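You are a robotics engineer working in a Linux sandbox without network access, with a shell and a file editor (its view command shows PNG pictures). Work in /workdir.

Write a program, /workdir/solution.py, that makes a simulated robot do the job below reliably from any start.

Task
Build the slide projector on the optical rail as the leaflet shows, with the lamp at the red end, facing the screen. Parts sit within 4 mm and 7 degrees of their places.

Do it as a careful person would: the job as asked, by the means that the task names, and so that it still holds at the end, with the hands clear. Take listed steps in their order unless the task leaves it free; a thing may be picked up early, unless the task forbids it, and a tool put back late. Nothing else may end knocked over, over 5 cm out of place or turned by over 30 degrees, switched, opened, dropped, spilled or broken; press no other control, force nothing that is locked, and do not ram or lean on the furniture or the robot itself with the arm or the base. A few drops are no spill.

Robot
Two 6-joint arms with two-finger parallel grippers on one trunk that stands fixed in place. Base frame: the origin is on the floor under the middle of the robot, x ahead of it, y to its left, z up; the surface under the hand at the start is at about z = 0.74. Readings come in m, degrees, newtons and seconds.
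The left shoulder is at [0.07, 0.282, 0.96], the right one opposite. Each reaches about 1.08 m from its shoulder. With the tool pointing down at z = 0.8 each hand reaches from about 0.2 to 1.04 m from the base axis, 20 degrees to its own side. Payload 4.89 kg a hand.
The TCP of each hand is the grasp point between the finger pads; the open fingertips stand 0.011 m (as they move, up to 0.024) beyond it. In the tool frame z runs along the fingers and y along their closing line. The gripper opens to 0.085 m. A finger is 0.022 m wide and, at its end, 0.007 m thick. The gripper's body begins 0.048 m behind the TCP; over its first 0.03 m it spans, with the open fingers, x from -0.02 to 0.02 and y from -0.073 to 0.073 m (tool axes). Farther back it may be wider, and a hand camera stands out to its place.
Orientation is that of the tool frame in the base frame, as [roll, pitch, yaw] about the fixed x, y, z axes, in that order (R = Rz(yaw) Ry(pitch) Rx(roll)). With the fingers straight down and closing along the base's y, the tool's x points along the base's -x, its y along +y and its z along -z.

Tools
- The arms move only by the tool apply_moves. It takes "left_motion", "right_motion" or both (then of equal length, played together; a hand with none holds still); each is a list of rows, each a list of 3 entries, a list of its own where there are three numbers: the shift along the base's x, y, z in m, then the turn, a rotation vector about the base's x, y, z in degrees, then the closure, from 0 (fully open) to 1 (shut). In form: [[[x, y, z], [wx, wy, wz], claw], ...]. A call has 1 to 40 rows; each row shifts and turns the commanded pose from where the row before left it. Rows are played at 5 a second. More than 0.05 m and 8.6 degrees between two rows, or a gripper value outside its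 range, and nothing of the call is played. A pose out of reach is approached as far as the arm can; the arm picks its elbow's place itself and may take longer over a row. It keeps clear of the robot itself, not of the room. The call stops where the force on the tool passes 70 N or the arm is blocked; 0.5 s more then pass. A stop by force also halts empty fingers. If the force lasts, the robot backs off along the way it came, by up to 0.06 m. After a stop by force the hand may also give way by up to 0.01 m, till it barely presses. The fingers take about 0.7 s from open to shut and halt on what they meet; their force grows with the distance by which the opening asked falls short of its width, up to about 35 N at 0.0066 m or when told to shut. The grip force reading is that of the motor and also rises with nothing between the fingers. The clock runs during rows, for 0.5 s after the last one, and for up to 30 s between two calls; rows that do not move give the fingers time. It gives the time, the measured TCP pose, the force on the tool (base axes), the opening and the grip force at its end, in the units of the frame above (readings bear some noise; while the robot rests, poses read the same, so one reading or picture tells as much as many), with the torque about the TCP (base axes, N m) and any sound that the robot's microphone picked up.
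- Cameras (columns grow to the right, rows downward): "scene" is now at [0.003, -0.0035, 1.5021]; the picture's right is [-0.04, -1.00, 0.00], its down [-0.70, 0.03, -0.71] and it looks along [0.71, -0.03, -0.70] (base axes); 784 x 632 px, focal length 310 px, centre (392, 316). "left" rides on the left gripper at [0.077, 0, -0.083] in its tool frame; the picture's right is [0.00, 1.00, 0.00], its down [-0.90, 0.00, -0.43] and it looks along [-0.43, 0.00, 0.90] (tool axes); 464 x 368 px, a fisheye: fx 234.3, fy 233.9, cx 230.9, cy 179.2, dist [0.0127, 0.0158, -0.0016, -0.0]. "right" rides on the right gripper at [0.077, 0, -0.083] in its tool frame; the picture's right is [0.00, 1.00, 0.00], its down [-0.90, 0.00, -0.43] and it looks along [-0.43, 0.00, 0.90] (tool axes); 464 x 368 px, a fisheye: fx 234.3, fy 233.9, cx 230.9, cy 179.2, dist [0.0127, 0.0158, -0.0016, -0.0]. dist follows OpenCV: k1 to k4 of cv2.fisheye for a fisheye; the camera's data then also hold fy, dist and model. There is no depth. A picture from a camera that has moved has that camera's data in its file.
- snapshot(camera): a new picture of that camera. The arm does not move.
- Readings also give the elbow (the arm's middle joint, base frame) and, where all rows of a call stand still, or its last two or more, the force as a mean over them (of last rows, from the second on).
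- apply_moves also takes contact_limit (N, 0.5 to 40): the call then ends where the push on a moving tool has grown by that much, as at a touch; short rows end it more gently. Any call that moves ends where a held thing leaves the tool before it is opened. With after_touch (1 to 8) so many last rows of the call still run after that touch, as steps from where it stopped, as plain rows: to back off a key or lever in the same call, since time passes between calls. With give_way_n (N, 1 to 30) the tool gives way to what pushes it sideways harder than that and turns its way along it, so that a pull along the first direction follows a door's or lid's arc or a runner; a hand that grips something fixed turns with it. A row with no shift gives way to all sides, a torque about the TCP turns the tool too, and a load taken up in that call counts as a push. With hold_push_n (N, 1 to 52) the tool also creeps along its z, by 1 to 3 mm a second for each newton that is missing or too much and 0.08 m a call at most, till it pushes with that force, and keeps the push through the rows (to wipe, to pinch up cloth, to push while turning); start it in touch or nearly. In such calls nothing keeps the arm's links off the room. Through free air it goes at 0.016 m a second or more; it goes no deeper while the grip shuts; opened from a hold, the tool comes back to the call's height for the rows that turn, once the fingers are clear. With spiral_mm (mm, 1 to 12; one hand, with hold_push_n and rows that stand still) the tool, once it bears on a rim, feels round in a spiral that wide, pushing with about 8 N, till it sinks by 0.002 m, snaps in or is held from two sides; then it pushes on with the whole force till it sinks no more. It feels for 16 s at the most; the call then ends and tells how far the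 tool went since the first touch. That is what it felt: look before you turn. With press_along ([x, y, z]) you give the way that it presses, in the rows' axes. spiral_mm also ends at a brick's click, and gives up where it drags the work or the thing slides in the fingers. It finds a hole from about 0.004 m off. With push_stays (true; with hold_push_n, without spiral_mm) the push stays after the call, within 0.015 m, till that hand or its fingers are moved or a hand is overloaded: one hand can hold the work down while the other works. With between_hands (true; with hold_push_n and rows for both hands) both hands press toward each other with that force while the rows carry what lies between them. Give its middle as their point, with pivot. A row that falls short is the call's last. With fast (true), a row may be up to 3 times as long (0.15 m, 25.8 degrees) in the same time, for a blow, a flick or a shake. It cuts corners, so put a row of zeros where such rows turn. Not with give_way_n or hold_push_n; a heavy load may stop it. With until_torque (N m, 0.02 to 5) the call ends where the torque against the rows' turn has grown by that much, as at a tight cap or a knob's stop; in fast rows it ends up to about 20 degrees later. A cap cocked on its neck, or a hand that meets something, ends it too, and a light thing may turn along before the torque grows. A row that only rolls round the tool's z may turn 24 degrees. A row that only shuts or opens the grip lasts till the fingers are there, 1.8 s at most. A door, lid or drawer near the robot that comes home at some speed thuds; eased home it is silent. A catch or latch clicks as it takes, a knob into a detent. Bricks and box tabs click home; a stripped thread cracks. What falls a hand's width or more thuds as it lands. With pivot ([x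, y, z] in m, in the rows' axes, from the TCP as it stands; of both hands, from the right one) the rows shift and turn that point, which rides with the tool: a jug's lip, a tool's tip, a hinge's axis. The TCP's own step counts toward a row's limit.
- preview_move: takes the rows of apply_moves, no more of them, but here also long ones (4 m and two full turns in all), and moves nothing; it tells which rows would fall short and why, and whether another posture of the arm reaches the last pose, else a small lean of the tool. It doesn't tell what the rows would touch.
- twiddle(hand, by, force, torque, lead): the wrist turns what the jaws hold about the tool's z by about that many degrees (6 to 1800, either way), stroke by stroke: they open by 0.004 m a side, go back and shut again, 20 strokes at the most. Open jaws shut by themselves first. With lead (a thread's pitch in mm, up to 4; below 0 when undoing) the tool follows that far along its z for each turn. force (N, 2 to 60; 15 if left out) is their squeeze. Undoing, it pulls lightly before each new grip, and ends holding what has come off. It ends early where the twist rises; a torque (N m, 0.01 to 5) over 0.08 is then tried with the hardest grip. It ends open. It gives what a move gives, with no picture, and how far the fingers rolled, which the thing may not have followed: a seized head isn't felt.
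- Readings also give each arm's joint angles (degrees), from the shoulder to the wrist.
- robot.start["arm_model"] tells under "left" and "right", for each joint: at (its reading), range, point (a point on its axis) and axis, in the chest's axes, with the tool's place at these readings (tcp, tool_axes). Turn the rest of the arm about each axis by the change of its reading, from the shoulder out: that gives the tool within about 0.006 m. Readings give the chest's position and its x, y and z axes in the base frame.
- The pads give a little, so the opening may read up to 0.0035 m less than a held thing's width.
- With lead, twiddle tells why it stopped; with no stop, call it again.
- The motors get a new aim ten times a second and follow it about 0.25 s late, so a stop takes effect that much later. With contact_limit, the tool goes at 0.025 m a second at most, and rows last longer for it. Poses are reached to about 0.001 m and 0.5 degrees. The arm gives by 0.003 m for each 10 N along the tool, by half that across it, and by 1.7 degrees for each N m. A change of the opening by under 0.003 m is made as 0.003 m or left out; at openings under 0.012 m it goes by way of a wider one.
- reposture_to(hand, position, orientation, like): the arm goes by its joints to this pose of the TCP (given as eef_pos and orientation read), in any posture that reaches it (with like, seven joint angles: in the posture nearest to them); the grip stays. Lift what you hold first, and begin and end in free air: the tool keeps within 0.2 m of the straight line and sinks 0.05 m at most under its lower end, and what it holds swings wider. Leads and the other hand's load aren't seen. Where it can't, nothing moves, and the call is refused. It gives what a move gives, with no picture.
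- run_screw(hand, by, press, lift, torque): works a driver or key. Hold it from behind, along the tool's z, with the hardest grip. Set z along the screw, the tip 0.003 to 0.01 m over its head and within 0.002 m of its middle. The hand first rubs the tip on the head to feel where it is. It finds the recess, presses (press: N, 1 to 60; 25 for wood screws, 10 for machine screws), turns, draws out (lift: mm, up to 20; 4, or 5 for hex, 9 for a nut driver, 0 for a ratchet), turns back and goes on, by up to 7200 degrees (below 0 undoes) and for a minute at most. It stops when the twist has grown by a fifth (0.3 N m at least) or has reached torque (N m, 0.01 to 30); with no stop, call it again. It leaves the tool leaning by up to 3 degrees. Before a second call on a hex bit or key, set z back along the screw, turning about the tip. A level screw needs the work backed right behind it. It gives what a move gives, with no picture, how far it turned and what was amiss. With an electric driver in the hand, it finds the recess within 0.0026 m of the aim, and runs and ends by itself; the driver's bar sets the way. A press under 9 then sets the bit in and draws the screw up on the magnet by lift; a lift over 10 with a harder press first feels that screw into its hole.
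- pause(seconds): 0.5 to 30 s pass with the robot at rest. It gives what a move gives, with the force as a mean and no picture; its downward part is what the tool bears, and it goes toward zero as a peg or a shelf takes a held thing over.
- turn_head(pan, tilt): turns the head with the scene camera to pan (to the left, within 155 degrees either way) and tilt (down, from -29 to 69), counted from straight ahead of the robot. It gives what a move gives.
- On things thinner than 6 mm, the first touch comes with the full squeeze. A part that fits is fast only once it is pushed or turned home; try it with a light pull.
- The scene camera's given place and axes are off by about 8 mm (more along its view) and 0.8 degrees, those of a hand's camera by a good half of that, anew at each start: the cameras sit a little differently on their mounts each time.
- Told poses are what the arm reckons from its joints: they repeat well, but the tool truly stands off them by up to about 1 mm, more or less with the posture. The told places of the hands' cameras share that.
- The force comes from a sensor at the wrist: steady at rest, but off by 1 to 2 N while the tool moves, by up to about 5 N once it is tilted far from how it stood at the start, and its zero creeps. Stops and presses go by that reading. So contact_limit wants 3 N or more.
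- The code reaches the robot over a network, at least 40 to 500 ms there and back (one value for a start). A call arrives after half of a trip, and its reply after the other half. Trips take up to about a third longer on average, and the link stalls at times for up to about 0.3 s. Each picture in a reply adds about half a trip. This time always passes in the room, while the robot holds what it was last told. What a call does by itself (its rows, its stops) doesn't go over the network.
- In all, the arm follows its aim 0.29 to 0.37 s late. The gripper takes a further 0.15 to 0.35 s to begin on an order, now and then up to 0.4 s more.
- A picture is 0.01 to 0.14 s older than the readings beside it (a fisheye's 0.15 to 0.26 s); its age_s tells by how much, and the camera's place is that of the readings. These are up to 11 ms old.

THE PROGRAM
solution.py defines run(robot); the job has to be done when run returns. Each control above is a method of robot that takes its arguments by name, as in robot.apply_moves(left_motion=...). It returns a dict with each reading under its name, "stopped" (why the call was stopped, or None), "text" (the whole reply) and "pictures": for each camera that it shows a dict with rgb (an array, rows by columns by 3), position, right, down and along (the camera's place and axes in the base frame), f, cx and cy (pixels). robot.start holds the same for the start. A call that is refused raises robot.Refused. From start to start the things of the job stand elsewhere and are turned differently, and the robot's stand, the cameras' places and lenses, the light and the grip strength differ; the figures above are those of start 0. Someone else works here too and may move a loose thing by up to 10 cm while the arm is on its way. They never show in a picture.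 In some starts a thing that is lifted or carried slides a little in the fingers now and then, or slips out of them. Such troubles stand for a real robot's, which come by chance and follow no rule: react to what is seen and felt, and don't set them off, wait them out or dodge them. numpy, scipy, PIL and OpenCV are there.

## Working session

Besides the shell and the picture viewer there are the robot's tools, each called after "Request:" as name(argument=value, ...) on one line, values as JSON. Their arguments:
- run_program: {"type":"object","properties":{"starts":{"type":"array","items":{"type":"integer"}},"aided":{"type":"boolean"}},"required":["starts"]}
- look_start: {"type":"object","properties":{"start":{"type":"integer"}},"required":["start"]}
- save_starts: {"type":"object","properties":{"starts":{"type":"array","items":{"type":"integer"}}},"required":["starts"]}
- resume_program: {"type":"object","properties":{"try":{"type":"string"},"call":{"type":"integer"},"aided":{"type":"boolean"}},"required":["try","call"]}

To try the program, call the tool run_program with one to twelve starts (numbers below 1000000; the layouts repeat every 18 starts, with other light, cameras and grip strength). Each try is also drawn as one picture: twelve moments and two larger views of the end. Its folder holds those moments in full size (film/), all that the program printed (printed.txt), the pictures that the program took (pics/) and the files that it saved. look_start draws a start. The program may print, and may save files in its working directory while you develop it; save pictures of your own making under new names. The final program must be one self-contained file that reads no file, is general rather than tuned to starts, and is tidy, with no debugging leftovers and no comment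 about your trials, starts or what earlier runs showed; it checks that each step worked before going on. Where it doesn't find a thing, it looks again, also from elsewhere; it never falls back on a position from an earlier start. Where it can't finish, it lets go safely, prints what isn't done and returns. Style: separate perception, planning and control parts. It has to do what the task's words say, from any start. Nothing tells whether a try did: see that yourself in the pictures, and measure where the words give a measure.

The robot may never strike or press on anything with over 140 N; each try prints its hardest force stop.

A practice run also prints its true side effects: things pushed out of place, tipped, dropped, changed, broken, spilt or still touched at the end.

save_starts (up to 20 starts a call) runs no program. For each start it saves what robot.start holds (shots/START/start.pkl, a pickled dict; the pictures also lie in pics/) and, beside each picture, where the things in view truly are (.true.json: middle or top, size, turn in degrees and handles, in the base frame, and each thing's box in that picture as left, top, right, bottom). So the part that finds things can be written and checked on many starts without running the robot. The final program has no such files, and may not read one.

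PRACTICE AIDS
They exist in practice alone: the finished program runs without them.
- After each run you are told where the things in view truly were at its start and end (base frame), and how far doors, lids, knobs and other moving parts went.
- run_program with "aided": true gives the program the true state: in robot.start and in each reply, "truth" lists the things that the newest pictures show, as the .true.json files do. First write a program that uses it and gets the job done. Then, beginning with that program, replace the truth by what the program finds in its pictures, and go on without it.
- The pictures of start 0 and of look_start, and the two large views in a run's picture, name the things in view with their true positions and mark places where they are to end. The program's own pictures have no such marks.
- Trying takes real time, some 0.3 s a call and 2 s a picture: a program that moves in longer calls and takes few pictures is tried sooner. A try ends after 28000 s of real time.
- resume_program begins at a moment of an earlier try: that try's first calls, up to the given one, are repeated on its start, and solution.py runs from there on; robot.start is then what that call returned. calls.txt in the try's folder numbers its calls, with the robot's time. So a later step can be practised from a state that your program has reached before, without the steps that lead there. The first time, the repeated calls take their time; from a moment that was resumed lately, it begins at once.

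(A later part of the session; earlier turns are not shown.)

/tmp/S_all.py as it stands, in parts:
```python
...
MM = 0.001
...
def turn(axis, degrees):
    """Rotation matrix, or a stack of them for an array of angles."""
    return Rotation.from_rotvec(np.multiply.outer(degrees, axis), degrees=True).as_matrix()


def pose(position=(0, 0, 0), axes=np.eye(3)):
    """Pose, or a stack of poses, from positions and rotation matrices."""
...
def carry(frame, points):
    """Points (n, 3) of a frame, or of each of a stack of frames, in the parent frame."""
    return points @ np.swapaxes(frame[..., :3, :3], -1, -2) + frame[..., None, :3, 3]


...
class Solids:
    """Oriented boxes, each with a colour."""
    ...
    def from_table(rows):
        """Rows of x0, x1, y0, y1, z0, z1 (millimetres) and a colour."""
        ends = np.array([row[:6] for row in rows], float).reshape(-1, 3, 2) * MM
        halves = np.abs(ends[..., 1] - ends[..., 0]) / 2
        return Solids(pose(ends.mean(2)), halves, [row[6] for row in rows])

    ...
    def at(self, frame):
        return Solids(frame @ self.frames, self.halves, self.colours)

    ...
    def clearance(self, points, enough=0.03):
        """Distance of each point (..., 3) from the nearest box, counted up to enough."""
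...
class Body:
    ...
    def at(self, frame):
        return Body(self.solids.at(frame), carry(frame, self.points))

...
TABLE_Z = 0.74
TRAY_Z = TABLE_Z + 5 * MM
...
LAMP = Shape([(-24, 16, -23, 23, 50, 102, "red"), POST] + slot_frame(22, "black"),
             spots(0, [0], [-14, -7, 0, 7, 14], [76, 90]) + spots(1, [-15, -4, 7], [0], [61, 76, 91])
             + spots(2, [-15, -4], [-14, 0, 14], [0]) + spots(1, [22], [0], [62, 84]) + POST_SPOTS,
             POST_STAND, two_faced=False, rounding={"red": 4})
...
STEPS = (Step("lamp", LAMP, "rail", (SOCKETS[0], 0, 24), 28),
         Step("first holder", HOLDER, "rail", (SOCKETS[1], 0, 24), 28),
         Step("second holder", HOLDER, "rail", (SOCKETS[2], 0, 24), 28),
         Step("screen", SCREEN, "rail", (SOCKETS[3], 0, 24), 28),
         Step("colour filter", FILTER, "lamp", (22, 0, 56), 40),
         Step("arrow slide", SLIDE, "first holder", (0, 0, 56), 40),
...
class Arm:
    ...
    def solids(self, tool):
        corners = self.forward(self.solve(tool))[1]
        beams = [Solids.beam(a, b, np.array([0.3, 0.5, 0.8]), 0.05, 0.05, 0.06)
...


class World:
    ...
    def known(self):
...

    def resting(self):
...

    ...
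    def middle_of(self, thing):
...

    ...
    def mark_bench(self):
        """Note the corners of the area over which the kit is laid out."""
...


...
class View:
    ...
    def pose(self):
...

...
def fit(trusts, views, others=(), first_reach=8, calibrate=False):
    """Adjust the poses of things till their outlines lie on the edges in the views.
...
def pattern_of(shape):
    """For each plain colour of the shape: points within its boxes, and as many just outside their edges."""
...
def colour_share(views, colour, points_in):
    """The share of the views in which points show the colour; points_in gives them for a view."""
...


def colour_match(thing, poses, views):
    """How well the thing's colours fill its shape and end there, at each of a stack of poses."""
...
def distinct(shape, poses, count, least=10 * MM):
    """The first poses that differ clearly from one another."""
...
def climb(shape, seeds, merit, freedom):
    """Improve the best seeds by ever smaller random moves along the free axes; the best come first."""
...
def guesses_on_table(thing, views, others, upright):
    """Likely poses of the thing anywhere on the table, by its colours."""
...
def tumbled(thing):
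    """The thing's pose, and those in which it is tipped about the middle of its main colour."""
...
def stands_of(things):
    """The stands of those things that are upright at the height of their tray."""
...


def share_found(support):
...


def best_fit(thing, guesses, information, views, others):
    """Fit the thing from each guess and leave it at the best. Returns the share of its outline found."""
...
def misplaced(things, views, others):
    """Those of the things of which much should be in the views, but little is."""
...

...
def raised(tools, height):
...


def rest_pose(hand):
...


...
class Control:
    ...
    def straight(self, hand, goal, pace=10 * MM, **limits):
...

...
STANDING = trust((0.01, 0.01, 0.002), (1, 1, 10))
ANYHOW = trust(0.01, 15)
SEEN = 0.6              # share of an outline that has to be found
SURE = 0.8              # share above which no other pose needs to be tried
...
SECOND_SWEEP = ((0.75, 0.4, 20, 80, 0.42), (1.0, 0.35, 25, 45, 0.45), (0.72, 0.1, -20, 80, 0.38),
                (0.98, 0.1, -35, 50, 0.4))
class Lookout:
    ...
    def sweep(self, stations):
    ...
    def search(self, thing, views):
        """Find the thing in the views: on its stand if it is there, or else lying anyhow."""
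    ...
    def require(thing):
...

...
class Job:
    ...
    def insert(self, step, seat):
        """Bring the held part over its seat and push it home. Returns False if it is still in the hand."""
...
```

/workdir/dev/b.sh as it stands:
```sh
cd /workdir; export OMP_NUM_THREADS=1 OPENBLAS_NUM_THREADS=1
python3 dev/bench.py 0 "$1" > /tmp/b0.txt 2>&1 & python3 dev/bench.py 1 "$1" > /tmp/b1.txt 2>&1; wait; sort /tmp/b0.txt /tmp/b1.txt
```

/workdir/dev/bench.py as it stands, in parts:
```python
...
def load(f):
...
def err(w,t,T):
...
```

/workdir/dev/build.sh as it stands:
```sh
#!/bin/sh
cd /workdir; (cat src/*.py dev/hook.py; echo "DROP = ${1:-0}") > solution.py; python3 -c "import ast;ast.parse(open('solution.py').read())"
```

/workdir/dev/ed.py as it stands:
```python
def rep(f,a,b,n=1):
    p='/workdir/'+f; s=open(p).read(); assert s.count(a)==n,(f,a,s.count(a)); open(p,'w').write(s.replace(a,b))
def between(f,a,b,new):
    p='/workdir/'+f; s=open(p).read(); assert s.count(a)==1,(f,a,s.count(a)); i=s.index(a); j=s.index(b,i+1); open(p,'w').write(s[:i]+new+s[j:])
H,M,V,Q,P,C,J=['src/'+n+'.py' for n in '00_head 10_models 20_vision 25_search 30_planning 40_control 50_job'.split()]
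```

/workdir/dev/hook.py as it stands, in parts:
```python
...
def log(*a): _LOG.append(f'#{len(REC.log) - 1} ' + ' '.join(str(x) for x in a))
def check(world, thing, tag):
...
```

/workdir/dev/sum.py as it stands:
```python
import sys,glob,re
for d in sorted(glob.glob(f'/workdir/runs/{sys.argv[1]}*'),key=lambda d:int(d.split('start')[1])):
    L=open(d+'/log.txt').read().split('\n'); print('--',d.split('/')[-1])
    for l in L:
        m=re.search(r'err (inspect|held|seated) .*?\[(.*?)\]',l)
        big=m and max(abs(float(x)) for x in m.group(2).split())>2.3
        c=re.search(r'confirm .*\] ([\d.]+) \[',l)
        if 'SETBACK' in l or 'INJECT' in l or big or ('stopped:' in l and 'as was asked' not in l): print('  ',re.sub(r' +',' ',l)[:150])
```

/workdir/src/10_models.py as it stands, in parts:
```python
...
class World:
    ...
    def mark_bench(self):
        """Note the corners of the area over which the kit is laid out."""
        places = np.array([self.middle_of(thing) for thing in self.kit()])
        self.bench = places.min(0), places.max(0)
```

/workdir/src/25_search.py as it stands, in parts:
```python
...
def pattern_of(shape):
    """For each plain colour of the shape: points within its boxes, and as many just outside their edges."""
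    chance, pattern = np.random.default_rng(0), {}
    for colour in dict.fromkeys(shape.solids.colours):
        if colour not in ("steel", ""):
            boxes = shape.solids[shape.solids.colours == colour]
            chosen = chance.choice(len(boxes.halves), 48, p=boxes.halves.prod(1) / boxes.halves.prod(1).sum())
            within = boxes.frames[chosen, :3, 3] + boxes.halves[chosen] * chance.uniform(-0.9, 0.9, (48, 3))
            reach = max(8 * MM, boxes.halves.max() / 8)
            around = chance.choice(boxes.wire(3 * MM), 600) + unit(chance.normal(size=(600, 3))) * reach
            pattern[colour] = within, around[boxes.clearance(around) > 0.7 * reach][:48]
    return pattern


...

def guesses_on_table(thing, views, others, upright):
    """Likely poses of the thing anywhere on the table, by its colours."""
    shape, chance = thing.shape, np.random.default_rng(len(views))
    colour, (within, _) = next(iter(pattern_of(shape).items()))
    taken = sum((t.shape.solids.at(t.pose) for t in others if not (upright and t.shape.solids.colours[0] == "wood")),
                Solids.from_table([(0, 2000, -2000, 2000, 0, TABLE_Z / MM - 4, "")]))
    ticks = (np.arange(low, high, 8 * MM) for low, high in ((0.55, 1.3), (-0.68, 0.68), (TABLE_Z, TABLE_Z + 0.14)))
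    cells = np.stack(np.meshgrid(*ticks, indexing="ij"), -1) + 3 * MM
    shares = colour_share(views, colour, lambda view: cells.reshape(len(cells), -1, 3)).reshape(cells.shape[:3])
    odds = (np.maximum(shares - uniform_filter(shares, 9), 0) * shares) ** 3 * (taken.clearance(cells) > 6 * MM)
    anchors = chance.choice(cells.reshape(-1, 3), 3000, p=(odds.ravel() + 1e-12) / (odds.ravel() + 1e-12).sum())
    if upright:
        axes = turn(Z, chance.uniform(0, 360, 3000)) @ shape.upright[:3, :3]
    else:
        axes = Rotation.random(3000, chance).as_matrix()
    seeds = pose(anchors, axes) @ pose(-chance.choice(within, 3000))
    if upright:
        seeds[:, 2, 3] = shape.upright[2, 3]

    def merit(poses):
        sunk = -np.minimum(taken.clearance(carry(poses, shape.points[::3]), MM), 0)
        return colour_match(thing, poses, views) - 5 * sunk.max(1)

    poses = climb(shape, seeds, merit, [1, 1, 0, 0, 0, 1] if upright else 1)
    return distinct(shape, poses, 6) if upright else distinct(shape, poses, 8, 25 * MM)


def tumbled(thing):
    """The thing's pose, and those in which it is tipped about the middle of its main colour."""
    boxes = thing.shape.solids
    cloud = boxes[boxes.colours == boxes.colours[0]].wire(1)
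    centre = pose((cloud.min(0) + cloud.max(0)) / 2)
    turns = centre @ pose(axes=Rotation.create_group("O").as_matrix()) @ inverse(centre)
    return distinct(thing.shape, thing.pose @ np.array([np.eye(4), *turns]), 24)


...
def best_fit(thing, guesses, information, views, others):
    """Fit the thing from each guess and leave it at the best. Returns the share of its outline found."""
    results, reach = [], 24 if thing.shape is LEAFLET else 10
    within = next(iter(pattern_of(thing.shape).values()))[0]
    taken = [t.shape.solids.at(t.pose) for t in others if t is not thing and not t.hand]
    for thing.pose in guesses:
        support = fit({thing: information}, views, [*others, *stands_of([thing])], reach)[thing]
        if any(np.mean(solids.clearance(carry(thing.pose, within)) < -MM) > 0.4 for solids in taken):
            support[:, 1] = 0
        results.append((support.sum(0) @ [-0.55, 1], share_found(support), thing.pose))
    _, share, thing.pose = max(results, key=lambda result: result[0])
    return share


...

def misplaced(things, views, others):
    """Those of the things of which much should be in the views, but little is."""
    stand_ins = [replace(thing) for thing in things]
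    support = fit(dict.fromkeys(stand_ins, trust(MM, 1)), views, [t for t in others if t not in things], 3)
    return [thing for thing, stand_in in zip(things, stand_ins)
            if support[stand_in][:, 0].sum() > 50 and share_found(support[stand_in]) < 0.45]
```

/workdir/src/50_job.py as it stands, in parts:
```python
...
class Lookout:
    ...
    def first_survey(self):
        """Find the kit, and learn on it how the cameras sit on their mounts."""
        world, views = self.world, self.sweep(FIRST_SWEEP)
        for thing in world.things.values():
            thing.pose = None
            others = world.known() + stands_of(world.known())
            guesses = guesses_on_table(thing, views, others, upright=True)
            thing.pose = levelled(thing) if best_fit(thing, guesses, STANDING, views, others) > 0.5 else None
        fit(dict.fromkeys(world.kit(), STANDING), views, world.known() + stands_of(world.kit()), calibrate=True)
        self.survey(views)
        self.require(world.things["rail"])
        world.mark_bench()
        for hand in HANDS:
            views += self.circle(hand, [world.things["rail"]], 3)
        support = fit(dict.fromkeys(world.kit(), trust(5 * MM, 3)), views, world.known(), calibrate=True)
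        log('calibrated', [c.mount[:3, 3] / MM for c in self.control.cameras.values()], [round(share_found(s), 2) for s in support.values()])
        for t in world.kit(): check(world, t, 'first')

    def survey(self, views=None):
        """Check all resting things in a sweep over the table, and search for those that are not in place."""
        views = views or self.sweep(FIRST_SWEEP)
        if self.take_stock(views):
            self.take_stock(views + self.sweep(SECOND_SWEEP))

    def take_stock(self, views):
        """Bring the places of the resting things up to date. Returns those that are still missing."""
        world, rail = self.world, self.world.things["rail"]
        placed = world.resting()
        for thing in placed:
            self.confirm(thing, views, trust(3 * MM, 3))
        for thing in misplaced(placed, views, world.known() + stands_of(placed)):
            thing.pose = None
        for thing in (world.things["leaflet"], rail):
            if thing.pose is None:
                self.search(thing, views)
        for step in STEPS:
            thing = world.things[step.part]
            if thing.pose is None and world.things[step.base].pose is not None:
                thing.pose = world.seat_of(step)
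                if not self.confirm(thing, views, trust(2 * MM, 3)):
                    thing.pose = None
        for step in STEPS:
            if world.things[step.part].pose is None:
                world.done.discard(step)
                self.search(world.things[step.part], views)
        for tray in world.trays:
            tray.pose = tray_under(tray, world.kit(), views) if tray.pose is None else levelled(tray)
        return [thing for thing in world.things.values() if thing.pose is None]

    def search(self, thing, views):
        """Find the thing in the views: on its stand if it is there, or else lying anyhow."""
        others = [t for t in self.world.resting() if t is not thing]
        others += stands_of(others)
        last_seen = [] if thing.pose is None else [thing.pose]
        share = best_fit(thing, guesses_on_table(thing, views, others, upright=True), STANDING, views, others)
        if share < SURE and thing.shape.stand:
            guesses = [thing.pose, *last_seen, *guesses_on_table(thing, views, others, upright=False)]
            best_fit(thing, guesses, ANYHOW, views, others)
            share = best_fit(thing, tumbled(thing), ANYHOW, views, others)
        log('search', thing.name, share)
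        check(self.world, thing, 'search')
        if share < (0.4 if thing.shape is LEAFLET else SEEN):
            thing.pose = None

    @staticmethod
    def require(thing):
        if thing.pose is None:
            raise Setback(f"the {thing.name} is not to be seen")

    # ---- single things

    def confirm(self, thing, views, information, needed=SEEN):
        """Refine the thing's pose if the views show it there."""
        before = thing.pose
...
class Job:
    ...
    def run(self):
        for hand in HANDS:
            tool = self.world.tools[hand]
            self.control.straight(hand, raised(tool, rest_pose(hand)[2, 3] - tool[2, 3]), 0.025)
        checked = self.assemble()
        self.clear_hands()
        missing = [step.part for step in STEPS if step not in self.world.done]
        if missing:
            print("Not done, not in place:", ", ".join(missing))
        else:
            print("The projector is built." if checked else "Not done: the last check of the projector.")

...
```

```bash
cd /workdir; cat > /tmp/e.py <<'E'
import sys; sys.path.insert(0,'dev')
from ed import *
rep(Q,'''            chosen = chance.choice(len(boxes.halves), 48, p=boxes.halves.prod(1) / boxes.halves.prod(1).sum())
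            within = boxes.frames[chosen, :3, 3] + boxes.halves[chosen] * chance.uniform(-0.9, 0.9, (48, 3))
''','''            chosen = chance.choice(len(boxes.halves), 120, p=boxes.halves.prod(1) / boxes.halves.prod(1).sum())
            within = boxes.frames[chosen, :3, 3] + boxes.halves[chosen] * chance.uniform(-0.9, 0.9, (120, 3))
            within = within[np.linalg.norm(within - Z * shape.window[0], axis=1) > shape.window[1]][:48]
''')
E
python3 /tmp/e.py
cat > /tmp/t.py <<'E'
import sys; sys.path.insert(0,'dev')
from bench import *
for f,name,up in (('014_start7_0000','lens',1),('014_start15_0395','lens',0),('014_start6_0238','screen',0),('012_start25_0000','lens',1)):
    j,V,T,first=load(f'/tmp/bench/{f}.pkl'); w=j.world; t=w.things[name]; t.pose=None; O=w.resting(); O+=stands_of(O); print(f)
    for g in guesses_on_table(t,V,O,up):
        t.pose=g; e0=err(w,t,T); c0=colour_match(t,g[None],V)[0]
        s=fit({t:STANDING if up else ANYHOW},V,O+stands_of([t]),10)[t]
        print('  ',round(e0),round(c0,2),'->',round(err(w,t,T)),w.middle_of(t),round(colour_match(t,t.pose[None],V)[0],2),s.sum(0),round(share_found(s),2),(s[:,0]>10).sum())
E
python3 /tmp/t.py
```

```text
014_start7_0000
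   3 0.43 -> 4 [ 0.8428 -0.2971  0.7775] 0.46 [347. 315.] 0.88 7
   984 0.42 -> 989 [0.5484 0.6494 0.7738] 0.42 [158. 100.] 0.6 3
   270 0.39 -> 269 [ 0.8657 -0.0261  0.7736] 0.37 [402. 162.] 0.39 9
   267 0.37 -> 262 [ 0.8743 -0.0336  0.7731] 0.33 [415. 170.] 0.4 9
   332 0.36 -> 328 [0.8039 0.0312 0.7717] 0.32 [392. 140.] 0.35 9
   334 0.36 -> 333 [0.8021 0.0364 0.7726] 0.31 [395. 163.] 0.4 9
014_start15_0395
   258 0.43 -> 266 [0.9455 0.0697 0.7798] 0.37 [248. 116.] 0.45 8
   23 0.39 -> 13 [0.6944 0.0198 0.7518] 0.27 [522. 288.] 0.54 8
   559 0.39 -> 562 [ 0.8134 -0.5227  0.8479] 0.21 [306. 107.] 0.34 4
   554 0.38 -> 555 [ 0.7838 -0.5157  0.8738] 0.33 [200.  56.] 0.27 3
   558 0.37 -> 556 [ 0.789  -0.519   0.8593] 0.34 [257.  64.] 0.24 4
   683 0.37 -> 741 [0.5699 0.7459 0.7656] 0.39 [253. 172.] 0.65 3
   624 0.35 -> 646 [ 1.0314 -0.5222  0.8483] 0.23 [447. 131.] 0.29 6
   663 0.34 -> 674 [ 1.0323 -0.5499  0.8735] -0.03 [349.  96.] 0.27 4
014_start6_0238
   172 0.29 -> 176 [ 1.0659 -0.2386  0.7834] 0.17 [911. 369.] 0.4 8
   95 0.27 -> 79 [ 0.8877 -0.0746  0.7539] 0.14 [616. 212.] 0.34 10
   747 0.24 -> 740 [0.8104 0.617  0.8426] 0.14 [354. 101.] 0.28 4
   34 0.23 -> 34 [ 0.9861 -0.0775  0.7485] 0.19 [1236.  689.] 0.55 10
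   148 0.22 -> 153 [ 1.0426 -0.2138  0.8097] 0.09 [1441.  720.] 0.5 9
   148 0.23 -> 148 [ 1.0207 -0.2308  0.7868] 0.2 [1051.  307.] 0.29 8
   132 0.23 -> 127 [ 1.0628 -0.0455  0.7998] 0.21 [1111.  613.] 0.55 10
   730 0.22 -> 729 [0.7874 0.5943 0.8762] 0.13 [276.  61.] 0.21 3
012_start25_0000
   4 0.42 -> 7 [ 0.844  -0.2978  0.7705] 0.45 [313. 305.] 0.94 7
   941 0.35 -> 958 [0.5536 0.6185 0.7766] 0.28 [190.  96.] 0.48 4
   939 0.35 -> 953 [0.5513 0.6133 0.775 ] 0.33 [190.  85.] 0.42 4
   539 0.33 -> 541 [0.926  0.2406 0.7695] 0.25 [388.  99.] 0.25 8
   270 0.33 -> 271 [ 0.8674 -0.024   0.7684] 0.37 [372. 119.] 0.31 9
   268 0.32 -> 261 [ 0.8689 -0.0346  0.7711] 0.3 [392. 106.] 0.26 9
```

```bash
cd /workdir; cat > /tmp/e.py <<'E'
import sys; sys.path.insert(0,'dev')
from ed import *
between(Q,'def guesses_on_table','def tumbled','''def lying_poses(shape):
    """The poses in which the shape lies flat on one of its sides or on its top."""
    poses = pose(axes=np.concatenate([turn(Y, [90, -90]), turn(X, [90, -90, 180])]))
    poses[:, 2, 3] = (TABLE_Z + TRAY_Z) / 2 - carry(poses, shape.points)[..., 2].min(1)
    return poses if shape is LAMP else poses[:2]


def guesses_on_table(thing, views, others, area, rests=None):
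    """Likely poses of the thing within an area (two corners) of the table, by its colours.

    rests are the poses in which it may be, but for its place and heading; without them it may lie anyhow.
    """
    shape, chance, level = thing.shape, np.random.default_rng(len(views)), rests is not None
    colour, (within, _) = next(iter(pattern_of(shape).items()))
    taken = sum((t.shape.solids.at(t.pose) for t in others if not (level and t.shape.solids.colours[0] == "wood")),
                Solids.from_table([(0, 2000, -2000, 2000, 0, TABLE_Z / MM - 4, "")]))
    heights = carry(rests, within)[..., 2] if level else np.array([TABLE_Z + 3 * MM, TABLE_Z + 0.14])
    ticks = (np.arange(low, high + MM, 8 * MM) for low, high in (*zip(*area), (heights.min(), heights.max())))
    cells = np.stack(np.meshgrid(*ticks, indexing="ij"), -1)
    shares = colour_share(views, colour, lambda view: cells.reshape(len(cells), -1, 3)).reshape(cells.shape[:3])
    odds = (np.maximum(shares - uniform_filter(shares, 13), 0) * shares) ** 3 * (taken.clearance(cells) > 4 * MM)
    anchors = chance.choice(cells.reshape(-1, 3), 3000, p=(odds.ravel() + 1e-12) / (odds.ravel() + 1e-12).sum())
    if level:
        seeds = pose(axes=turn(Z, chance.uniform(0, 360, 3000))) @ chance.choice(rests, 3000)
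    else:
        seeds = pose(axes=Rotation.random(3000, chance).as_matrix())
    freedom = np.array([1, 1, 0, 0, 0, 1]) if level else np.ones(6)
    seeds[:, :3, 3] += (anchors - carry(seeds, chance.choice(within, (3000, 1)))[:, 0]) * freedom[:3]

    def merit(poses):
        gaps = taken.clearance(carry(poses, shape.points[::3]), MM if level else 0.03).min(1)
        return colour_match(thing, poses, views) - 8 * np.abs(gaps - np.clip(gaps, 0, 8 * MM))

    return distinct(shape, climb(shape, seeds, merit, freedom), 6 if level else 8, 10 * MM if level else 25 * MM)


''')
rep(Q,'''    within = next(iter(pattern_of(thing.shape).values()))[0]
''','''    within = next(iter(pattern_of(thing.shape).values()))[0]
''')
rep(Q,'''def misplaced(things, views, others):
    """Those of the things of which much should be in the views, but little is."""''','''def misplaced(things, views, others, least=0.45):
    """Those of the things of which much should be in the views, but less than this share is."""''')
rep(Q,'share_found(support[stand_in]) < 0.45]','share_found(support[stand_in]) < least]\n')
rep(M,'''        self.bench = places.min(0), places.max(0)
''','''        self.bench = places.min(0), places.max(0)

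    def search_area(self):
        """Two corners of the part of the table on which things of the job may be."""
        if self.bench is None:
            return (0.55, -0.68), (1.3, 0.68)
        low, high = self.bench
        return (low[0] - 0.2, low[1] - 0.2), (1.3, high[1] + 0.2)
''')
rep(J,'guesses = guesses_on_table(thing, views, others, upright=True)','guesses = guesses_on_table(thing, views, others, world.search_area(), thing.shape.upright[None])')
rep(J,'''        if self.take_stock(views):
            self.take_stock(views + self.sweep(SECOND_SWEEP))

    def take_stock(self, views):
''','''        if self.take_stock(views, SURE):
            self.take_stock(views + self.sweep(SECOND_SWEEP), SEEN)

    def take_stock(self, views, needed):
''')
rep(J,'misplaced(placed, views, world.known() + stands_of(placed)):','misplaced(placed, views, world.known() + stands_of(placed), SEEN + 0.05):')
rep(J,'''                self.search(thing, views)
        for step in STEPS:''','''                self.search(thing, views, world.search_area(), SEEN)
        for step in STEPS:''')
rep(J,'self.search(world.things[step.part], views)','self.search(world.things[step.part], views, world.search_area(), needed)')
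between(J,'    def search(self','    @staticmethod\n    def require','''    def search(self, thing, views, area, needed):
        """Find the thing in the views: upright if it is, or else lying flat, or else anyhow."""
        shape, others = thing.shape, [t for t in self.world.resting() if t is not thing]
        others += stands_of(others)
        last_seen = [] if thing.pose is None else [thing.pose]
        guesses = guesses_on_table(thing, views, others, area, shape.upright[None])
        share = best_fit(thing, guesses, STANDING, views, others)
        for rests in (lying_poses(shape), None):
            if share < SURE and shape.stand:
                guesses = [thing.pose, *last_seen, *guesses_on_table(thing, views, others, area, rests)]
                best_fit(thing, guesses, ANYHOW, views, others)
                share = best_fit(thing, tumbled(thing), ANYHOW, views, others)
        log('search', thing.name, share)
        check(self.world, thing, 'search')
        if share < needed:
            thing.pose = None

''')
rep(J,'''            self.search(thing, views)
            if thing.pose is None or''','''            self.search(thing, views, (expected[:2] - 0.15, expected[:2] + 0.15), SEEN)
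            if thing.pose is None or''')
E
python3 /tmp/e.py; timeout 570 sh dev/b.sh '*' > /tmp/b.txt; grep -E "BAD|2nd|Error|line" /tmp/b.txt; grep -v _0000 /tmp/b.txt | awk '{printf "%s/%s ", $2,$NF}'; wc -l /tmp/b.txt
```

```text
013_start11_0052 8s 2nd lamp 0.52 ('BAD', {'lamp': -1})
2s/0.95 4s/0.95 4s/0.91 7s/0.89 7s/0.90 3s/0.93 7s/0.95 8s/-1}) 7s/0.89 3s/0.91 4s/0.91 5s/0.93 4s/0.96 4s/0.98 4s/0.90 2s/2s 7s/0.87 3s/0.94 4s/0.87 7s/0.90 5s/0.91 2s/0.92 4s/0.94 7s/0.94 3s/0.97 5s/0.90 7s/0.96 5s/0.93 4s/0.97 3s/0.95 4s/0.88 2s/0.91 5s/0.89 5s/0.92 2s/0.88 5s/0.85 5s/0.87 4s/0.97 4s/0.91 6s/0.87 7s/0.91 3s/0.96 4s/0.98 3s/0.94 5s/0.84 5s/0.94 5s/0.90 5s/0.90 5s/0.91 4s/0.98 4s/0.97 4s/0.96 4s/0.97 5s/0.97 84 /tmp/b.txt
```

```bash
cd /workdir; cat > /tmp/e.py <<'E'
import sys; sys.path.insert(0,'dev')
from ed import *
rep(J,'''        self.require(world.things["rail"])
        world.mark_bench()
''','''        for name in ("rail", *(step.part for step in STEPS)):
            self.require(world.things[name])
        world.mark_bench()
''')
rep(J,'''            tool = self.world.tools[hand]
            self.control.straight(hand, raised(tool, rest_pose(hand)[2, 3] - tool[2, 3]), 0.025)
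''','''            tool = self.world.tools[hand]
            with suppress(Setback):
                self.control.straight(hand, raised(tool, rest_pose(hand)[2, 3] - tool[2, 3]), 0.025)
''')
E
python3 /tmp/e.py; cat > /tmp/m.py <<'E'
import glob,pickle,numpy as np
for f in sorted(glob.glob('runs/*/rec.pkl')):
    try: L=pickle.load(open(f,'rb'))
    except Exception as e: continue
    for nm in ('optical rail','optics post tray','optics mount tray'):
        P=[(k,t['centre']) for k,l in enumerate(L) for t in l[2].get('truth',[]) if t['name']==nm]
        for (k0,a),(k1,b) in zip(P,P[1:]):
            if np.linalg.norm(np.subtract(a,b))>.006: print(f,nm,k0,k1,a,b)
E
python3 /tmp/m.py; sh dev/build.sh
```

```text
runs/010_start9/rec.pkl optical rail 25 26 [0.813, 0.032, 0.766] [0.87, 0.061, 0.766]
runs/012_start30/rec.pkl optics post tray 255 256 [0.892, 0.433, 0.753] [0.866, 0.448, 0.753]
runs/014_start14/rec.pkl optics post tray 79 80 [0.789, 0.372, 0.753] [0.806, 0.374, 0.753]
```

```bash
cd /workdir; awk '{n=substr($1,2)+0} /^#/ && n>=246 && n<=258' runs/012_start30/log.txt | sed 's/  */ /g' | cut -c1-170; sed -n 255,258p runs/012_start30/calls.txt | cut -c1-200
```

```text
#252 confirm leaflet [285. 283.] 0.96 [0.4 0.1]
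#252 confirm rail [876. 853.] 0.96 [0.2 0. ]
#252 confirm lamp [450. 423.] 0.92 [0.3 0.2]
#252 confirm first holder [372. 336.] 0.88 [0.3 0.6]
#252 confirm second holder [309. 282.] 0.88 [0.3 0.3]
#252 confirm screen [226. 219.] 0.93 [0.6 0.3]
#252 confirm colour filter [187. 174.] 0.88 [1.4 0.9]
#252 confirm lens [279. 275.] 0.95 [0.6 0.9]
#252 ===== arrow slide
#256 SETBACK the arrow slide had to be put down
255 703.4 s apply_moves
256 705.7 s apply_moves
257 711.2 s apply_moves
258 711.3 s snapshot
```

Request:
run_program(starts=[9,100,101,102,103,104,105,106,107,108], aided=true)

```text
start 9: the program ran to its end; ended at 796 s after 255 calls; force stops 0; side effects: none; picture: runs/015_start9/film.png
truly, at the start (base frame, m): optical rail middle [0.813, 0.032, 0.766], turned -132.0 degrees; projector lamp middle [0.825, 0.288, 0.796], turned -89.0 degrees; slot holder middle [0.695, 0.288, 0.793], turned -89.0 degrees; slot holder middle [0.824, 0.39, 0.793], turned -89.0 degrees; projection screen middle [0.694, 0.388, 0.807], turned -89.0 degrees; colour filter middle [0.754, -0.297, 0.776], turned -89.0 degrees; arrow slide middle [0.755, -0.362, 0.776], turned -89.0 degrees; mounted lens middle [0.752, -0.232, 0.776], turned -89.0 degrees; optics post tray middle [0.764, 0.339, 0.753], turned -89.0 degrees; optics mount tray middle [0.794, -0.296, 0.751], turned -89.0 degrees
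truly, at the end (base frame, m): optical rail middle [0.813, 0.032, 0.766], turned -132.0 degrees; projector lamp middle [0.895, 0.123, 0.815], turned -133.0 degrees; slot holder middle [0.836, 0.058, 0.812], turned 49.0 degrees; slot holder middle [0.783, -0.002, 0.812], turned -132.0 degrees; projection screen middle [0.723, -0.069, 0.826], turned -132.0 degrees; colour filter middle [0.882, 0.109, 0.851], turned 46.0 degrees; arrow slide middle [0.837, 0.057, 0.851], turned 49.0 degrees; mounted lens middle [0.783, -0.002, 0.851], turned -132.0 degrees; empty can middle [0.445, -0.66, 0.957], turned 180.0 degrees; empty can middle [0.36, -0.66, 0.957], turned 180.0 degrees
truly, parts that move: sandwich press switch turns from -7 (shut) to 7 (open) degrees: -7 at the start, -7 to -7 on the way, -7 at the end; black player clock key slides from 0 (shut) to 3 (open) mm: -0 at the start, -0 to -0 on the way, -0 at the end; clock reset key slides from 0 (shut) to 3 (open) mm: -0 at the start, -0 to -0 on the way, -0 at the end
The projector is built.
calls 256 pics 91 cpu 27 time 795.3

start 100: the program ran to its end; ended at 919 s after 303 calls; force stops 0; side effects: none; picture: runs/015_start100/film.png
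truly, at the start (base frame, m): optical rail middle [0.854, 0.062, 0.766], turned -23.0 degrees; projector lamp middle [0.926, 0.305, 0.775], turned -62.0 degrees; slot holder middle [0.761, 0.345, 0.793], turned -90.0 degrees; slot holder middle [0.891, 0.445, 0.793], turned -90.0 degrees; projection screen middle [0.761, 0.445, 0.807], turned -90.0 degrees; colour filter middle [0.769, -0.24, 0.776], turned -91.0 degrees; arrow slide middle [0.768, -0.305, 0.776], turned -91.0 degrees; mounted lens middle [0.77, -0.175, 0.776], turned -91.0 degrees; optics post tray middle [0.831, 0.395, 0.753], turned -90.0 degrees
truly, at the end (base frame, m): optical rail middle [0.854, 0.062, 0.766], turned -23.0 degrees; projector lamp middle [0.74, 0.11, 0.815], turned -22.0 degrees; slot holder middle [0.895, 0.045, 0.812], turned 157.0 degrees; slot holder middle [0.822, 0.076, 0.812], turned 158.0 degrees; projection screen middle [0.978, 0.011, 0.826], turned 157.0 degrees; colour filter middle [0.758, 0.102, 0.851], turned -22.0 degrees; arrow slide middle [0.822, 0.076, 0.851], turned -22.0 degrees; mounted lens middle [0.895, 0.044, 0.851], turned -23.0 degrees; empty can middle [0.41, -0.61, 0.957], turned 180.0 degrees; empty can middle [0.495, -0.61, 0.957], turned 180.0 degrees
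truly, parts that move: sandwich press switch turns from -7 (shut) to 7 (open) degrees: -7 at the start, -7 to -7 on the way, -7 at the end; black player clock key slides from 0 (shut) to 3 (open) mm: -0 at the start, -0 to -0 on the way, -0 at the end; clock reset key slides from 0 (shut) to 3 (open) mm: -0 at the start, -0 to -0 on the way, -0 at the end
Setback: the colour filter slipped out of the fingers
The projector is built.
calls 304 pics 110 cpu 34 time 919.0

start 101: the program ran to its end; ended at 698 s after 256 calls; force stops 0; side effects: none; picture: runs/015_start101/film.png
truly, at the start (base frame, m): optical rail middle [0.77, 0.031, 0.766], turned -14.0 degrees; projector lamp middle [0.834, 0.296, 0.796], turned -93.0 degrees; slot holder middle [0.705, 0.306, 0.793], turned -93.0 degrees; slot holder middle [0.84, 0.398, 0.793], turned -93.0 degrees; projection screen middle [0.71, 0.406, 0.807], turned -93.0 degrees; colour filter middle [0.732, -0.294, 0.776], turned -89.0 degrees; arrow slide middle [0.733, -0.359, 0.776], turned -89.0 degrees; mounted lens middle [0.732, -0.229, 0.776], turned -89.0 degrees; optics mount tray middle [0.772, -0.293, 0.751], turned -89.0 degrees; optics post tray middle [0.777, 0.352, 0.753], turned -93.0 degrees
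truly, at the end (base frame, m): optical rail middle [0.77, 0.031, 0.766], turned -14.0 degrees; projector lamp middle [0.651, 0.06, 0.815], turned -14.0 degrees; slot holder middle [0.736, 0.039, 0.812], turned 166.0 degrees; slot holder middle [0.814, 0.02, 0.812], turned 165.0 degrees; projection screen middle [0.901, -0.002, 0.826], turned 166.0 degrees; colour filter middle [0.67, 0.055, 0.851], turned -13.0 degrees; arrow slide middle [0.736, 0.039, 0.851], turned -14.0 degrees; mounted lens middle [0.813, 0.02, 0.851], turned -15.0 degrees; empty can middle [0.445, -0.66, 0.957], turned 180.0 degrees; empty can middle [0.36, -0.66, 0.957], turned 180.0 degrees
truly, parts that move: sandwich press switch turns from -7 (shut) to 7 (open) degrees: -7 at the start, -7 to -7 on the way, -7 at the end; black player clock key slides from 0 (shut) to 3 (open) mm: -0 at the start, -0 to -0 on the way, -0 at the end; clock reset key slides from 0 (shut) to 3 (open) mm: -0 at the start, -0 to -0 on the way, -0 at the end
The projector is built.
calls 257 pics 92 cpu 26 time 697.8

start 102: the program ran to its end; ended at 780 s after 281 calls; force stops 0; side effects: none; picture: runs/015_start102/film.png
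truly, at the start (base frame, m): optical rail middle [0.904, 0.097, 0.766], turned 141.0 degrees; projector lamp middle [1.031, 0.408, 0.771], turned -175.0 degrees; slot holder middle [0.822, 0.382, 0.793], turned -89.0 degrees; slot holder middle [0.949, 0.484, 0.793], turned -89.0 degrees; projection screen middle [0.819, 0.481, 0.807], turned -89.0 degrees; colour filter middle [0.845, -0.183, 0.776], turned -93.0 degrees; arrow slide middle [0.841, -0.247, 0.776], turned -93.0 degrees; mounted lens middle [0.848, -0.118, 0.776], turned -93.0 degrees; empty can middle [0.545, -0.56, 0.957], turned 180.0 degrees
truly, at the end (base frame, m): optical rail middle [0.904, 0.097, 0.766], turned 141.0 degrees; projector lamp middle [0.999, 0.02, 0.815], turned 141.0 degrees; slot holder middle [0.869, 0.126, 0.812], turned 141.0 degrees; slot holder middle [0.932, 0.076, 0.812], turned 141.0 degrees; projection screen middle [0.799, 0.183, 0.826], turned -39.0 degrees; colour filter middle [0.984, 0.033, 0.851], turned -39.0 degrees; arrow slide middle [0.932, 0.076, 0.851], turned -39.0 degrees; mounted lens middle [0.869, 0.126, 0.851], turned -39.0 degrees; empty can middle [0.46, -0.56, 0.957], turned 180.0 degrees; empty can middle [0.545, -0.56, 0.957], turned 180.0 degrees
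truly, parts that move: sandwich press switch turns from -7 (shut) to 7 (open) degrees: -7 at the start, -7 to -7 on the way, -7 at the end; black player clock key slides from 0 (shut) to 3 (open) mm: -0 at the start, -0 to -0 on the way, -0 at the end; clock reset key slides from 0 (shut) to 3 (open) mm: -0 at the start, -0 to -0 on the way, -0 at the end
The projector is built.
calls 282 pics 98 cpu 32 time 779.7

start 103: the program ran to its end; ended at 759 s after 263 calls; force stops 0; side effects: none; picture: runs/015_start103/film.png
truly, at the start (base frame, m): optical rail middle [0.797, -0.079, 0.766], turned 35.0 degrees; projector lamp middle [0.914, 0.216, 0.771], turned 172.0 degrees; slot holder middle [0.705, 0.199, 0.793], turned -90.0 degrees; slot holder middle [0.835, 0.299, 0.793], turned -90.0 degrees; projection screen middle [0.705, 0.299, 0.807], turned -90.0 degrees; colour filter middle [0.731, -0.38, 0.776], turned -94.0 degrees; arrow slide middle [0.727, -0.445, 0.776], turned -94.0 degrees; mounted lens middle [0.735, -0.316, 0.776], turned -94.0 degrees; optics mount tray middle [0.771, -0.383, 0.751], turned -94.0 degrees; optics post tray middle [0.775, 0.249, 0.753], turned -90.0 degrees
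truly, at the end (base frame, m): optical rail middle [0.797, -0.079, 0.766], turned 35.0 degrees; projector lamp middle [0.696, -0.149, 0.815], turned 35.0 degrees; slot holder middle [0.769, -0.099, 0.812], turned -145.0 degrees; slot holder middle [0.834, -0.053, 0.812], turned -145.0 degrees; projection screen middle [0.908, -0.001, 0.826], turned -144.0 degrees; colour filter middle [0.713, -0.138, 0.851], turned -145.0 degrees; arrow slide middle [0.768, -0.098, 0.851], turned -145.0 degrees; mounted lens middle [0.835, -0.053, 0.851], turned -145.0 degrees; empty can middle [0.445, -0.76, 0.957], turned 180.0 degrees; empty can middle [0.36, -0.76, 0.957], turned 180.0 degrees; white player clock key middle [0.445, 0.66, 0.786], slid to -0.0 (shut 0.0, open 0.003); clock reset key middle [0.5, 0.66, 0.783], slid to -0.0 (shut 0.0, open 0.003); black player clock key middle [0.555, 0.66, 0.786], slid to -0.0 (shut 0.0, open 0.003); chess clock middle [0.5, 0.66, 0.752], turned 180.0 degrees
truly, parts that move: white player clock key slides from 0 (shut) to 3 (open) mm: -0 at the start, -0 to -0 on the way, -0 at the end; clock reset key slides from 0 (shut) to 3 (open) mm: -0 at the start, -0 to -0 on the way, -0 at the end; black player clock key slides from 0 (shut) to 3 (open) mm: -0 at the start, -0 to -0 on the way, -0 at the end; sandwich press switch turns from -7 (shut) to 7 (open) degrees: -7 at the start, -7 to -7 on the way, -7 at the end
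The projector is built.
calls 264 pics 94 cpu 33 time 758.8

start 104: the program ran to its end; ended at 723 s after 256 calls; force stops 0; side effects: none; picture: runs/015_start104/film.png
truly, at the start (base frame, m): optical rail middle [0.786, 0.066, 0.766], turned -21.0 degrees; projector lamp middle [0.85, 0.321, 0.796], turned -89.0 degrees; slot holder middle [0.72, 0.321, 0.793], turned -89.0 degrees; slot holder middle [0.848, 0.423, 0.793], turned -89.0 degrees; projection screen middle [0.718, 0.421, 0.807], turned -89.0 degrees; colour filter middle [0.735, -0.245, 0.776], turned -89.0 degrees; arrow slide middle [0.736, -0.31, 0.776], turned -89.0 degrees; mounted lens middle [0.734, -0.18, 0.776], turned -89.0 degrees; optics post tray middle [0.789, 0.372, 0.753], turned -89.0 degrees; optics mount tray middle [0.775, -0.244, 0.751], turned -89.0 degrees
truly, at the end (base frame, m): optical rail middle [0.786, 0.066, 0.766], turned -21.0 degrees; projector lamp middle [0.671, 0.11, 0.815], turned -21.0 degrees; slot holder middle [0.753, 0.079, 0.812], turned 159.0 degrees; slot holder middle [0.828, 0.05, 0.812], turned 159.0 degrees; projection screen middle [0.912, 0.018, 0.826], turned 158.0 degrees; colour filter middle [0.69, 0.103, 0.851], turned -22.0 degrees; arrow slide middle [0.753, 0.079, 0.851], turned -21.0 degrees; mounted lens middle [0.828, 0.05, 0.851], turned -21.0 degrees; empty can middle [0.445, -0.61, 0.957], turned 180.0 degrees; empty can middle [0.36, -0.61, 0.957], turned 180.0 degrees
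truly, parts that move: sandwich press switch turns from -7 (shut) to 7 (open) degrees: -7 at the start, -7 to -7 on the way, -7 at the end; black player clock key slides from 0 (shut) to 3 (open) mm: -0 at the start, -0 to -0 on the way, -0 at the end
The projector is built.
calls 257 pics 92 cpu 26 time 722.5

start 105: the program ran to its end; ended at 681 s after 257 calls; force stops 0; side effects: none; picture: runs/015_start105/film.png
truly, at the start (base frame, m): optical rail middle [0.801, 0.08, 0.766], turned -3.0 degrees; projector lamp middle [0.841, 0.352, 0.796], turned -94.0 degrees; slot holder middle [0.711, 0.363, 0.793], turned -94.0 degrees; slot holder middle [0.848, 0.454, 0.793], turned -94.0 degrees; projection screen middle [0.718, 0.463, 0.807], turned -94.0 degrees; colour filter middle [0.744, -0.23, 0.776], turned -91.0 degrees; arrow slide middle [0.743, -0.295, 0.776], turned -91.0 degrees; mounted lens middle [0.745, -0.165, 0.776], turned -91.0 degrees; optics post tray middle [0.785, 0.408, 0.753], turned -94.0 degrees; optics mount tray middle [0.784, -0.231, 0.751], turned -91.0 degrees
truly, at the end (base frame, m): optical rail middle [0.801, 0.08, 0.766], turned -3.0 degrees; projector lamp middle [0.678, 0.086, 0.815], turned -4.0 degrees; slot holder middle [0.767, 0.082, 0.812], turned 177.0 degrees; slot holder middle [0.846, 0.077, 0.812], turned 177.0 degrees; projection screen middle [0.936, 0.072, 0.826], turned 177.0 degrees; colour filter middle [0.698, 0.085, 0.851], turned -4.0 degrees; arrow slide middle [0.767, 0.082, 0.851], turned -3.0 degrees; mounted lens middle [0.847, 0.077, 0.851], turned 177.0 degrees; empty can middle [0.445, -0.61, 0.957], turned 180.0 degrees; empty can middle [0.36, -0.61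, 0.957], turned 180.0 degrees
truly, parts that move: sandwich press switch turns from -7 (shut) to 7 (open) degrees: -7 at the start, -7 to -7 on the way, -7 at the end; black player clock key slides from 0 (shut) to 3 (open) mm: -0 at the start, -0 to -0 on the way, -0 at the end; clock reset key slides from 0 (shut) to 3 (open) mm: -0 at the start, -0 to -0 on the way, -0 at the end; white player clock key slides from 0 (shut) to 3 (open) mm: -0 at the start, -0 to -0 on the way, -0 at the end
The projector is built.
calls 258 pics 92 cpu 25 time 681.5

start 106: the program ran to its end; ended at 770 s after 255 calls; force stops 0; side effects: none; picture: runs/015_start106/film.png
truly, at the start (base frame, m): optical rail middle [0.816, 0.02, 0.766], turned 164.0 degrees; projector lamp middle [0.832, 0.326, 0.796], turned -93.0 degrees; slot holder middle [0.702, 0.335, 0.793], turned -93.0 degrees; slot holder middle [0.838, 0.428, 0.793], turned -93.0 degrees; projection screen middle [0.708, 0.435, 0.807], turned -93.0 degrees; colour filter middle [0.74, -0.298, 0.776], turned -90.0 degrees; arrow slide middle [0.74, -0.363, 0.776], turned -90.0 degrees; mounted lens middle [0.74, -0.233, 0.776], turned -90.0 degrees; optics post tray middle [0.775, 0.381, 0.753], turned -93.0 degrees; optics mount tray middle [0.78, -0.298, 0.751], turned -90.0 degrees; black player clock key middle [0.555, 0.76, 0.786], slid to -0.0 (shut 0.0, open 0.003); clock reset key middle [0.5, 0.76, 0.783], slid to -0.0 (shut 0.0, open 0.003)
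truly, at the end (base frame, m): optical rail middle [0.816, 0.02, 0.766], turned 164.0 degrees; projector lamp middle [0.934, -0.015, 0.815], turned 164.0 degrees; slot holder middle [0.849, 0.01, 0.812], turned 163.0 degrees; slot holder middle [0.773, 0.033, 0.812], turned 165.0 degrees; projection screen middle [0.687, 0.058, 0.826], turned 164.0 degrees; colour filter middle [0.915, -0.009, 0.851], turned -16.0 degrees; arrow slide middle [0.85, 0.01, 0.851], turned -17.0 degrees; mounted lens middle [0.773, 0.033, 0.851], turned -15.0 degrees; empty can middle [0.445, -0.66, 0.957], turned 180.0 degrees; empty can middle [0.36, -0.66, 0.957], turned 180.0 degrees
truly, parts that move: black player clock key slides from 0 (shut) to 3 (open) mm: -0 at the start, -0 to -0 on the way, -0 at the end; clock reset key slides from 0 (shut) to 3 (open) mm: -0 at the start, -0 to -0 on the way, -0 at the end; sandwich press switch turns from -7 (shut) to 7 (open) degrees: -7 at the start, -7 to -7 on the way, -7 at the end; white player clock key slides from 0 (shut) to 3 (open) mm: -0 at the start, -0 to -0 on the way, -0 at the end
The projector is built.
calls 256 pics 91 cpu 25 time 769.4

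start 107: the program ran to its end; ended at 862 s after 276 calls; force stops 0; side effects: none; picture: runs/015_start107/film.png
truly, at the start (base frame, m): optical rail middle [0.79, 0.078, 0.766], turned -113.0 degrees; projector lamp middle [0.933, 0.289, 0.775], turned -62.0 degrees; slot holder middle [0.767, 0.342, 0.793], turned -89.0 degrees; slot holder middle [0.896, 0.443, 0.793], turned -89.0 degrees; projection screen middle [0.766, 0.442, 0.807], turned -89.0 degrees; colour filter middle [0.794, -0.249, 0.776], turned -92.0 degrees; arrow slide middle [0.792, -0.314, 0.776], turned -92.0 degrees; mounted lens middle [0.795, -0.184, 0.776], turned -92.0 degrees; empty can middle [0.41, -0.61, 0.957], turned 180.0 degrees; empty can middle [0.495, -0.61, 0.957], turned 180.0 degrees; optics post tray middle [0.837, 0.393, 0.753], turned -89.0 degrees
truly, at the end (base frame, m): optical rail middle [0.79, 0.078, 0.766], turned -113.0 degrees; projector lamp middle [0.839, 0.191, 0.815], turned -113.0 degrees; slot holder middle [0.772, 0.037, 0.812], turned -113.0 degrees; slot holder middle [0.804, 0.11, 0.812], turned -113.0 degrees; projection screen middle [0.736, -0.046, 0.826], turned -113.0 degrees; colour filter middle [0.831, 0.173, 0.851], turned 67.0 degrees; arrow slide middle [0.803, 0.11, 0.851], turned 67.0 degrees; mounted lens middle [0.772, 0.037, 0.851], turned -113.0 degrees; empty can middle [0.41, -0.61, 0.957], turned 180.0 degrees; empty can middle [0.495, -0.61, 0.957], turned 180.0 degrees
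truly, parts that move: sandwich press switch turns from -7 (shut) to 7 (open) degrees: -7 at the start, -7 to -7 on the way, -7 at the end; black player clock key slides from 0 (shut) to 3 (open) mm: -0 at the start, -0 to -0 on the way, -0 at the end; clock reset key slides from 0 (shut) to 3 (open) mm: -0 at the start, -0 to -0 on the way, -0 at the end
The projector is built.
calls 277 pics 97 cpu 33 time 862.1

start 108: the program ran to its end; ended at 794 s after 295 calls; force stops 0; side effects: none; picture: runs/015_start108/film.png
truly, at the start (base frame, m): optical rail middle [0.855, 0.003, 0.766], turned -8.0 degrees; projector lamp middle [0.973, 0.327, 0.771], turned -141.0 degrees; slot holder middle [0.763, 0.266, 0.793], turned -90.0 degrees; slot holder middle [0.894, 0.366, 0.793], turned -90.0 degrees; projection screen middle [0.764, 0.366, 0.807], turned -90.0 degrees; colour filter middle [0.769, -0.302, 0.776], turned -94.0 degrees; arrow slide middle [0.765, -0.367, 0.776], turned -94.0 degrees; mounted lens middle [0.774, -0.238, 0.776], turned -94.0 degrees; optics mount tray middle [0.809, -0.305, 0.751], turned -94.0 degrees; optics post tray middle [0.834, 0.316, 0.753], turned -90.0 degrees
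truly, at the end (base frame, m): optical rail middle [0.855, 0.003, 0.766], turned -8.0 degrees; projector lamp middle [0.733, 0.02, 0.815], turned -8.0 degrees; slot holder middle [0.9, -0.003, 0.812], turned 172.0 degrees; slot holder middle [0.82, 0.008, 0.812], turned 172.0 degrees; projection screen middle [0.988, -0.016, 0.826], turned 172.0 degrees; colour filter middle [0.752, 0.017, 0.851], turned -8.0 degrees; arrow slide middle [0.82, 0.008, 0.851], turned -8.0 degrees; mounted lens middle [0.9, -0.004, 0.851], turned -9.0 degrees; empty can middle [0.41, -0.71, 0.957], turned 180.0 degrees; empty can middle [0.495, -0.71, 0.957], turned 180.0 degrees; white player clock key middle [0.495, 0.71, 0.786], slid to -0.0 (shut 0.0, open 0.003)
truly, parts that move: white player clock key slides from 0 (shut) to 3 (open) mm: -0 at the start, -0 to -0 on the way, -0 at the end; black player clock key slides from 0 (shut) to 3 (open) mm: -0 at the start, -0 to -0 on the way, -0 at the end; clock reset key slides from 0 (shut) to 3 (open) mm: -0 at the start, -0 to -0 on the way, -0 at the end
The projector is built.
calls 296 pics 106 cpu 38 time 794.1
```

```bash
cd /workdir; python3 dev/sum.py 015; grep -E "=====|grip |insert|grasp" runs/015_start108/log.txt | sed 's/  */ /g' | cut -c1-140; python3 - <<'E'
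import pickle
L=pickle.load(open('/workdir/runs/010_start9/rec.pkl','rb'))
for k in range(23,28):
    n,kw,r=L[k]; print(k,n,[x for x in kw],r.get('left_eef_pos'),r.get('right_eef_pos'),r.get('stopped'),r.get('time'),[(t['centre'],t['yaw']) for t in r.get('truth',[]) if t['name']=='optical rail'])
E
```

```text
-- 015_start9
-- 015_start100
   #175 apply_moves stopped: ['stopped in row 8 (right hand): the held thing left the tool; the commanded pose is now the measured one']
   #175 SETBACK the colour filter slipped out of the fingers
-- 015_start101
-- 015_start102
   #237 err seated arrow slide [-1.1 -0.4 -2.5] yaw 141.2 -39.0 tilt 0.8 1
-- 015_start103
-- 015_start104
-- 015_start105
-- 015_start106
-- 015_start107
-- 015_start108
#57 ===== lamp
#65 grip left 0.046 [ 0.9848 0. -0.1736] [-0.0255 0. 0.0629] 0.33492816376339984
#73 grasp left 0.046 0.0461 [-0.7, -0.5, 0.9] 27.7
#74 grip right 0.046 [-0.1736 0. -0.9848] [-0.0021 0. 0.1015] 0.33772907770480576
#84 grasp right 0.046 0.0461 [-2.0, -1.0, -0.3] 27.2
#99 insert True [-0.5729 0.5259 0.4236 0.0057 0.2023 -0.0649] [0.1, -0.8, 0.1]
#106 ===== first holder
#110 grip left 0.06 [ 0.1736 0. -0.9848] [-0.0132 0. 0.0779] 0.3467178018693913
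#116 grasp left 0.06 0.06 [0.0, -0.4, 2.6] 27.7
#128 insert True [-0.262 -0.0682 0.2602 -0.2904 -0.1204 -0.1213] [0.0, -0.1, 1.6]
#135 ===== second holder
#139 grip left 0.06 [ 0.342 0. -0.9397] [-0.006 0. 0.0786] 0.5418919622588483
#147 grasp left 0.06 0.06 [1.2, 0.0, 0.6] 27.8
#159 insert True [0.1231 0.1483 0.4902 0.2152 0.0349 0.031 ] [-0.4, -0.8, 0.8]
#166 ===== screen
#170 grip left 0.08 [ 0.6428 0. -0.766 ] [0.0003 0. 0.0835] 1.8152777824393118
#178 grasp left 0.08 0.0801 [2.3, 0.7, 0.6] 27.4
#190 insert True [ 0.0083 -0.4006 0.2503 -0.0012 0.1425 -0.0224] [-0.8, -0.1, 1.8]
#196 ===== colour filter
#200 grip right 0.004 [ 0. -0. -1.] [0. 0. 0.0784] 0.6701560095066498
#206 grasp right 0.004 0.0041 [0.0, -0.2, -0.5] 24.3
#218 insert True [ 0.8202 0.3914 -0.6913 -0.0433 -0.195 -0.1118] [0.5, -0.8, -0.1]
#225 ===== arrow slide
#229 grip right 0.05 [-0.1736 0. -0.9848] [0.0017 0. 0.0638] 1.061622470018396
#235 grasp right 0.05 0.05 [0.0, 0.5, -1.1] 28.4
#247 insert False [-0.1324 0.0958 -0.0828 -0.0295 0.1414 0.3551] [-0.1, -1.2, 3.0]
#254 ===== lens
#258 grip right 0.004 [ 0. 0.6428 -0.766 ] [ 0. -0.008 0.0666] 0.784560676881757
#266 grasp right 0.004 0.0041 [-0.6, 1.3, -1.6] 23.5
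#278 insert True [ 0.2921 -0.0987 -0.1269 0.028 -0.3834 -0.0344] [0.1, -0.7, 0.5]
#285 ===== None
23 apply_moves ['right_motion'] [0.4205, 0.4492, 1.1303] [0.7858, -0.3637, 1.0679] None 62.9 [([0.813, 0.032, 0.766], -132.0)]
24 snapshot ['camera'] None None None None [([0.813, 0.032, 0.766], -132.0)]
25 apply_moves ['right_motion'] [0.4205, 0.4493, 1.1302] [0.4204, -0.45, 1.1299] None 69.2 [([0.813, 0.032, 0.766], -132.0)]
26 apply_moves ['left_motion'] [0.8191, 0.045, 0.8441] [0.4204, -0.45, 1.1299] None 89.3 [([0.87, 0.061, 0.766], -133.0)]
27 snapshot ['camera'] None None None None [([0.87, 0.061, 0.766], -133.0)]
```

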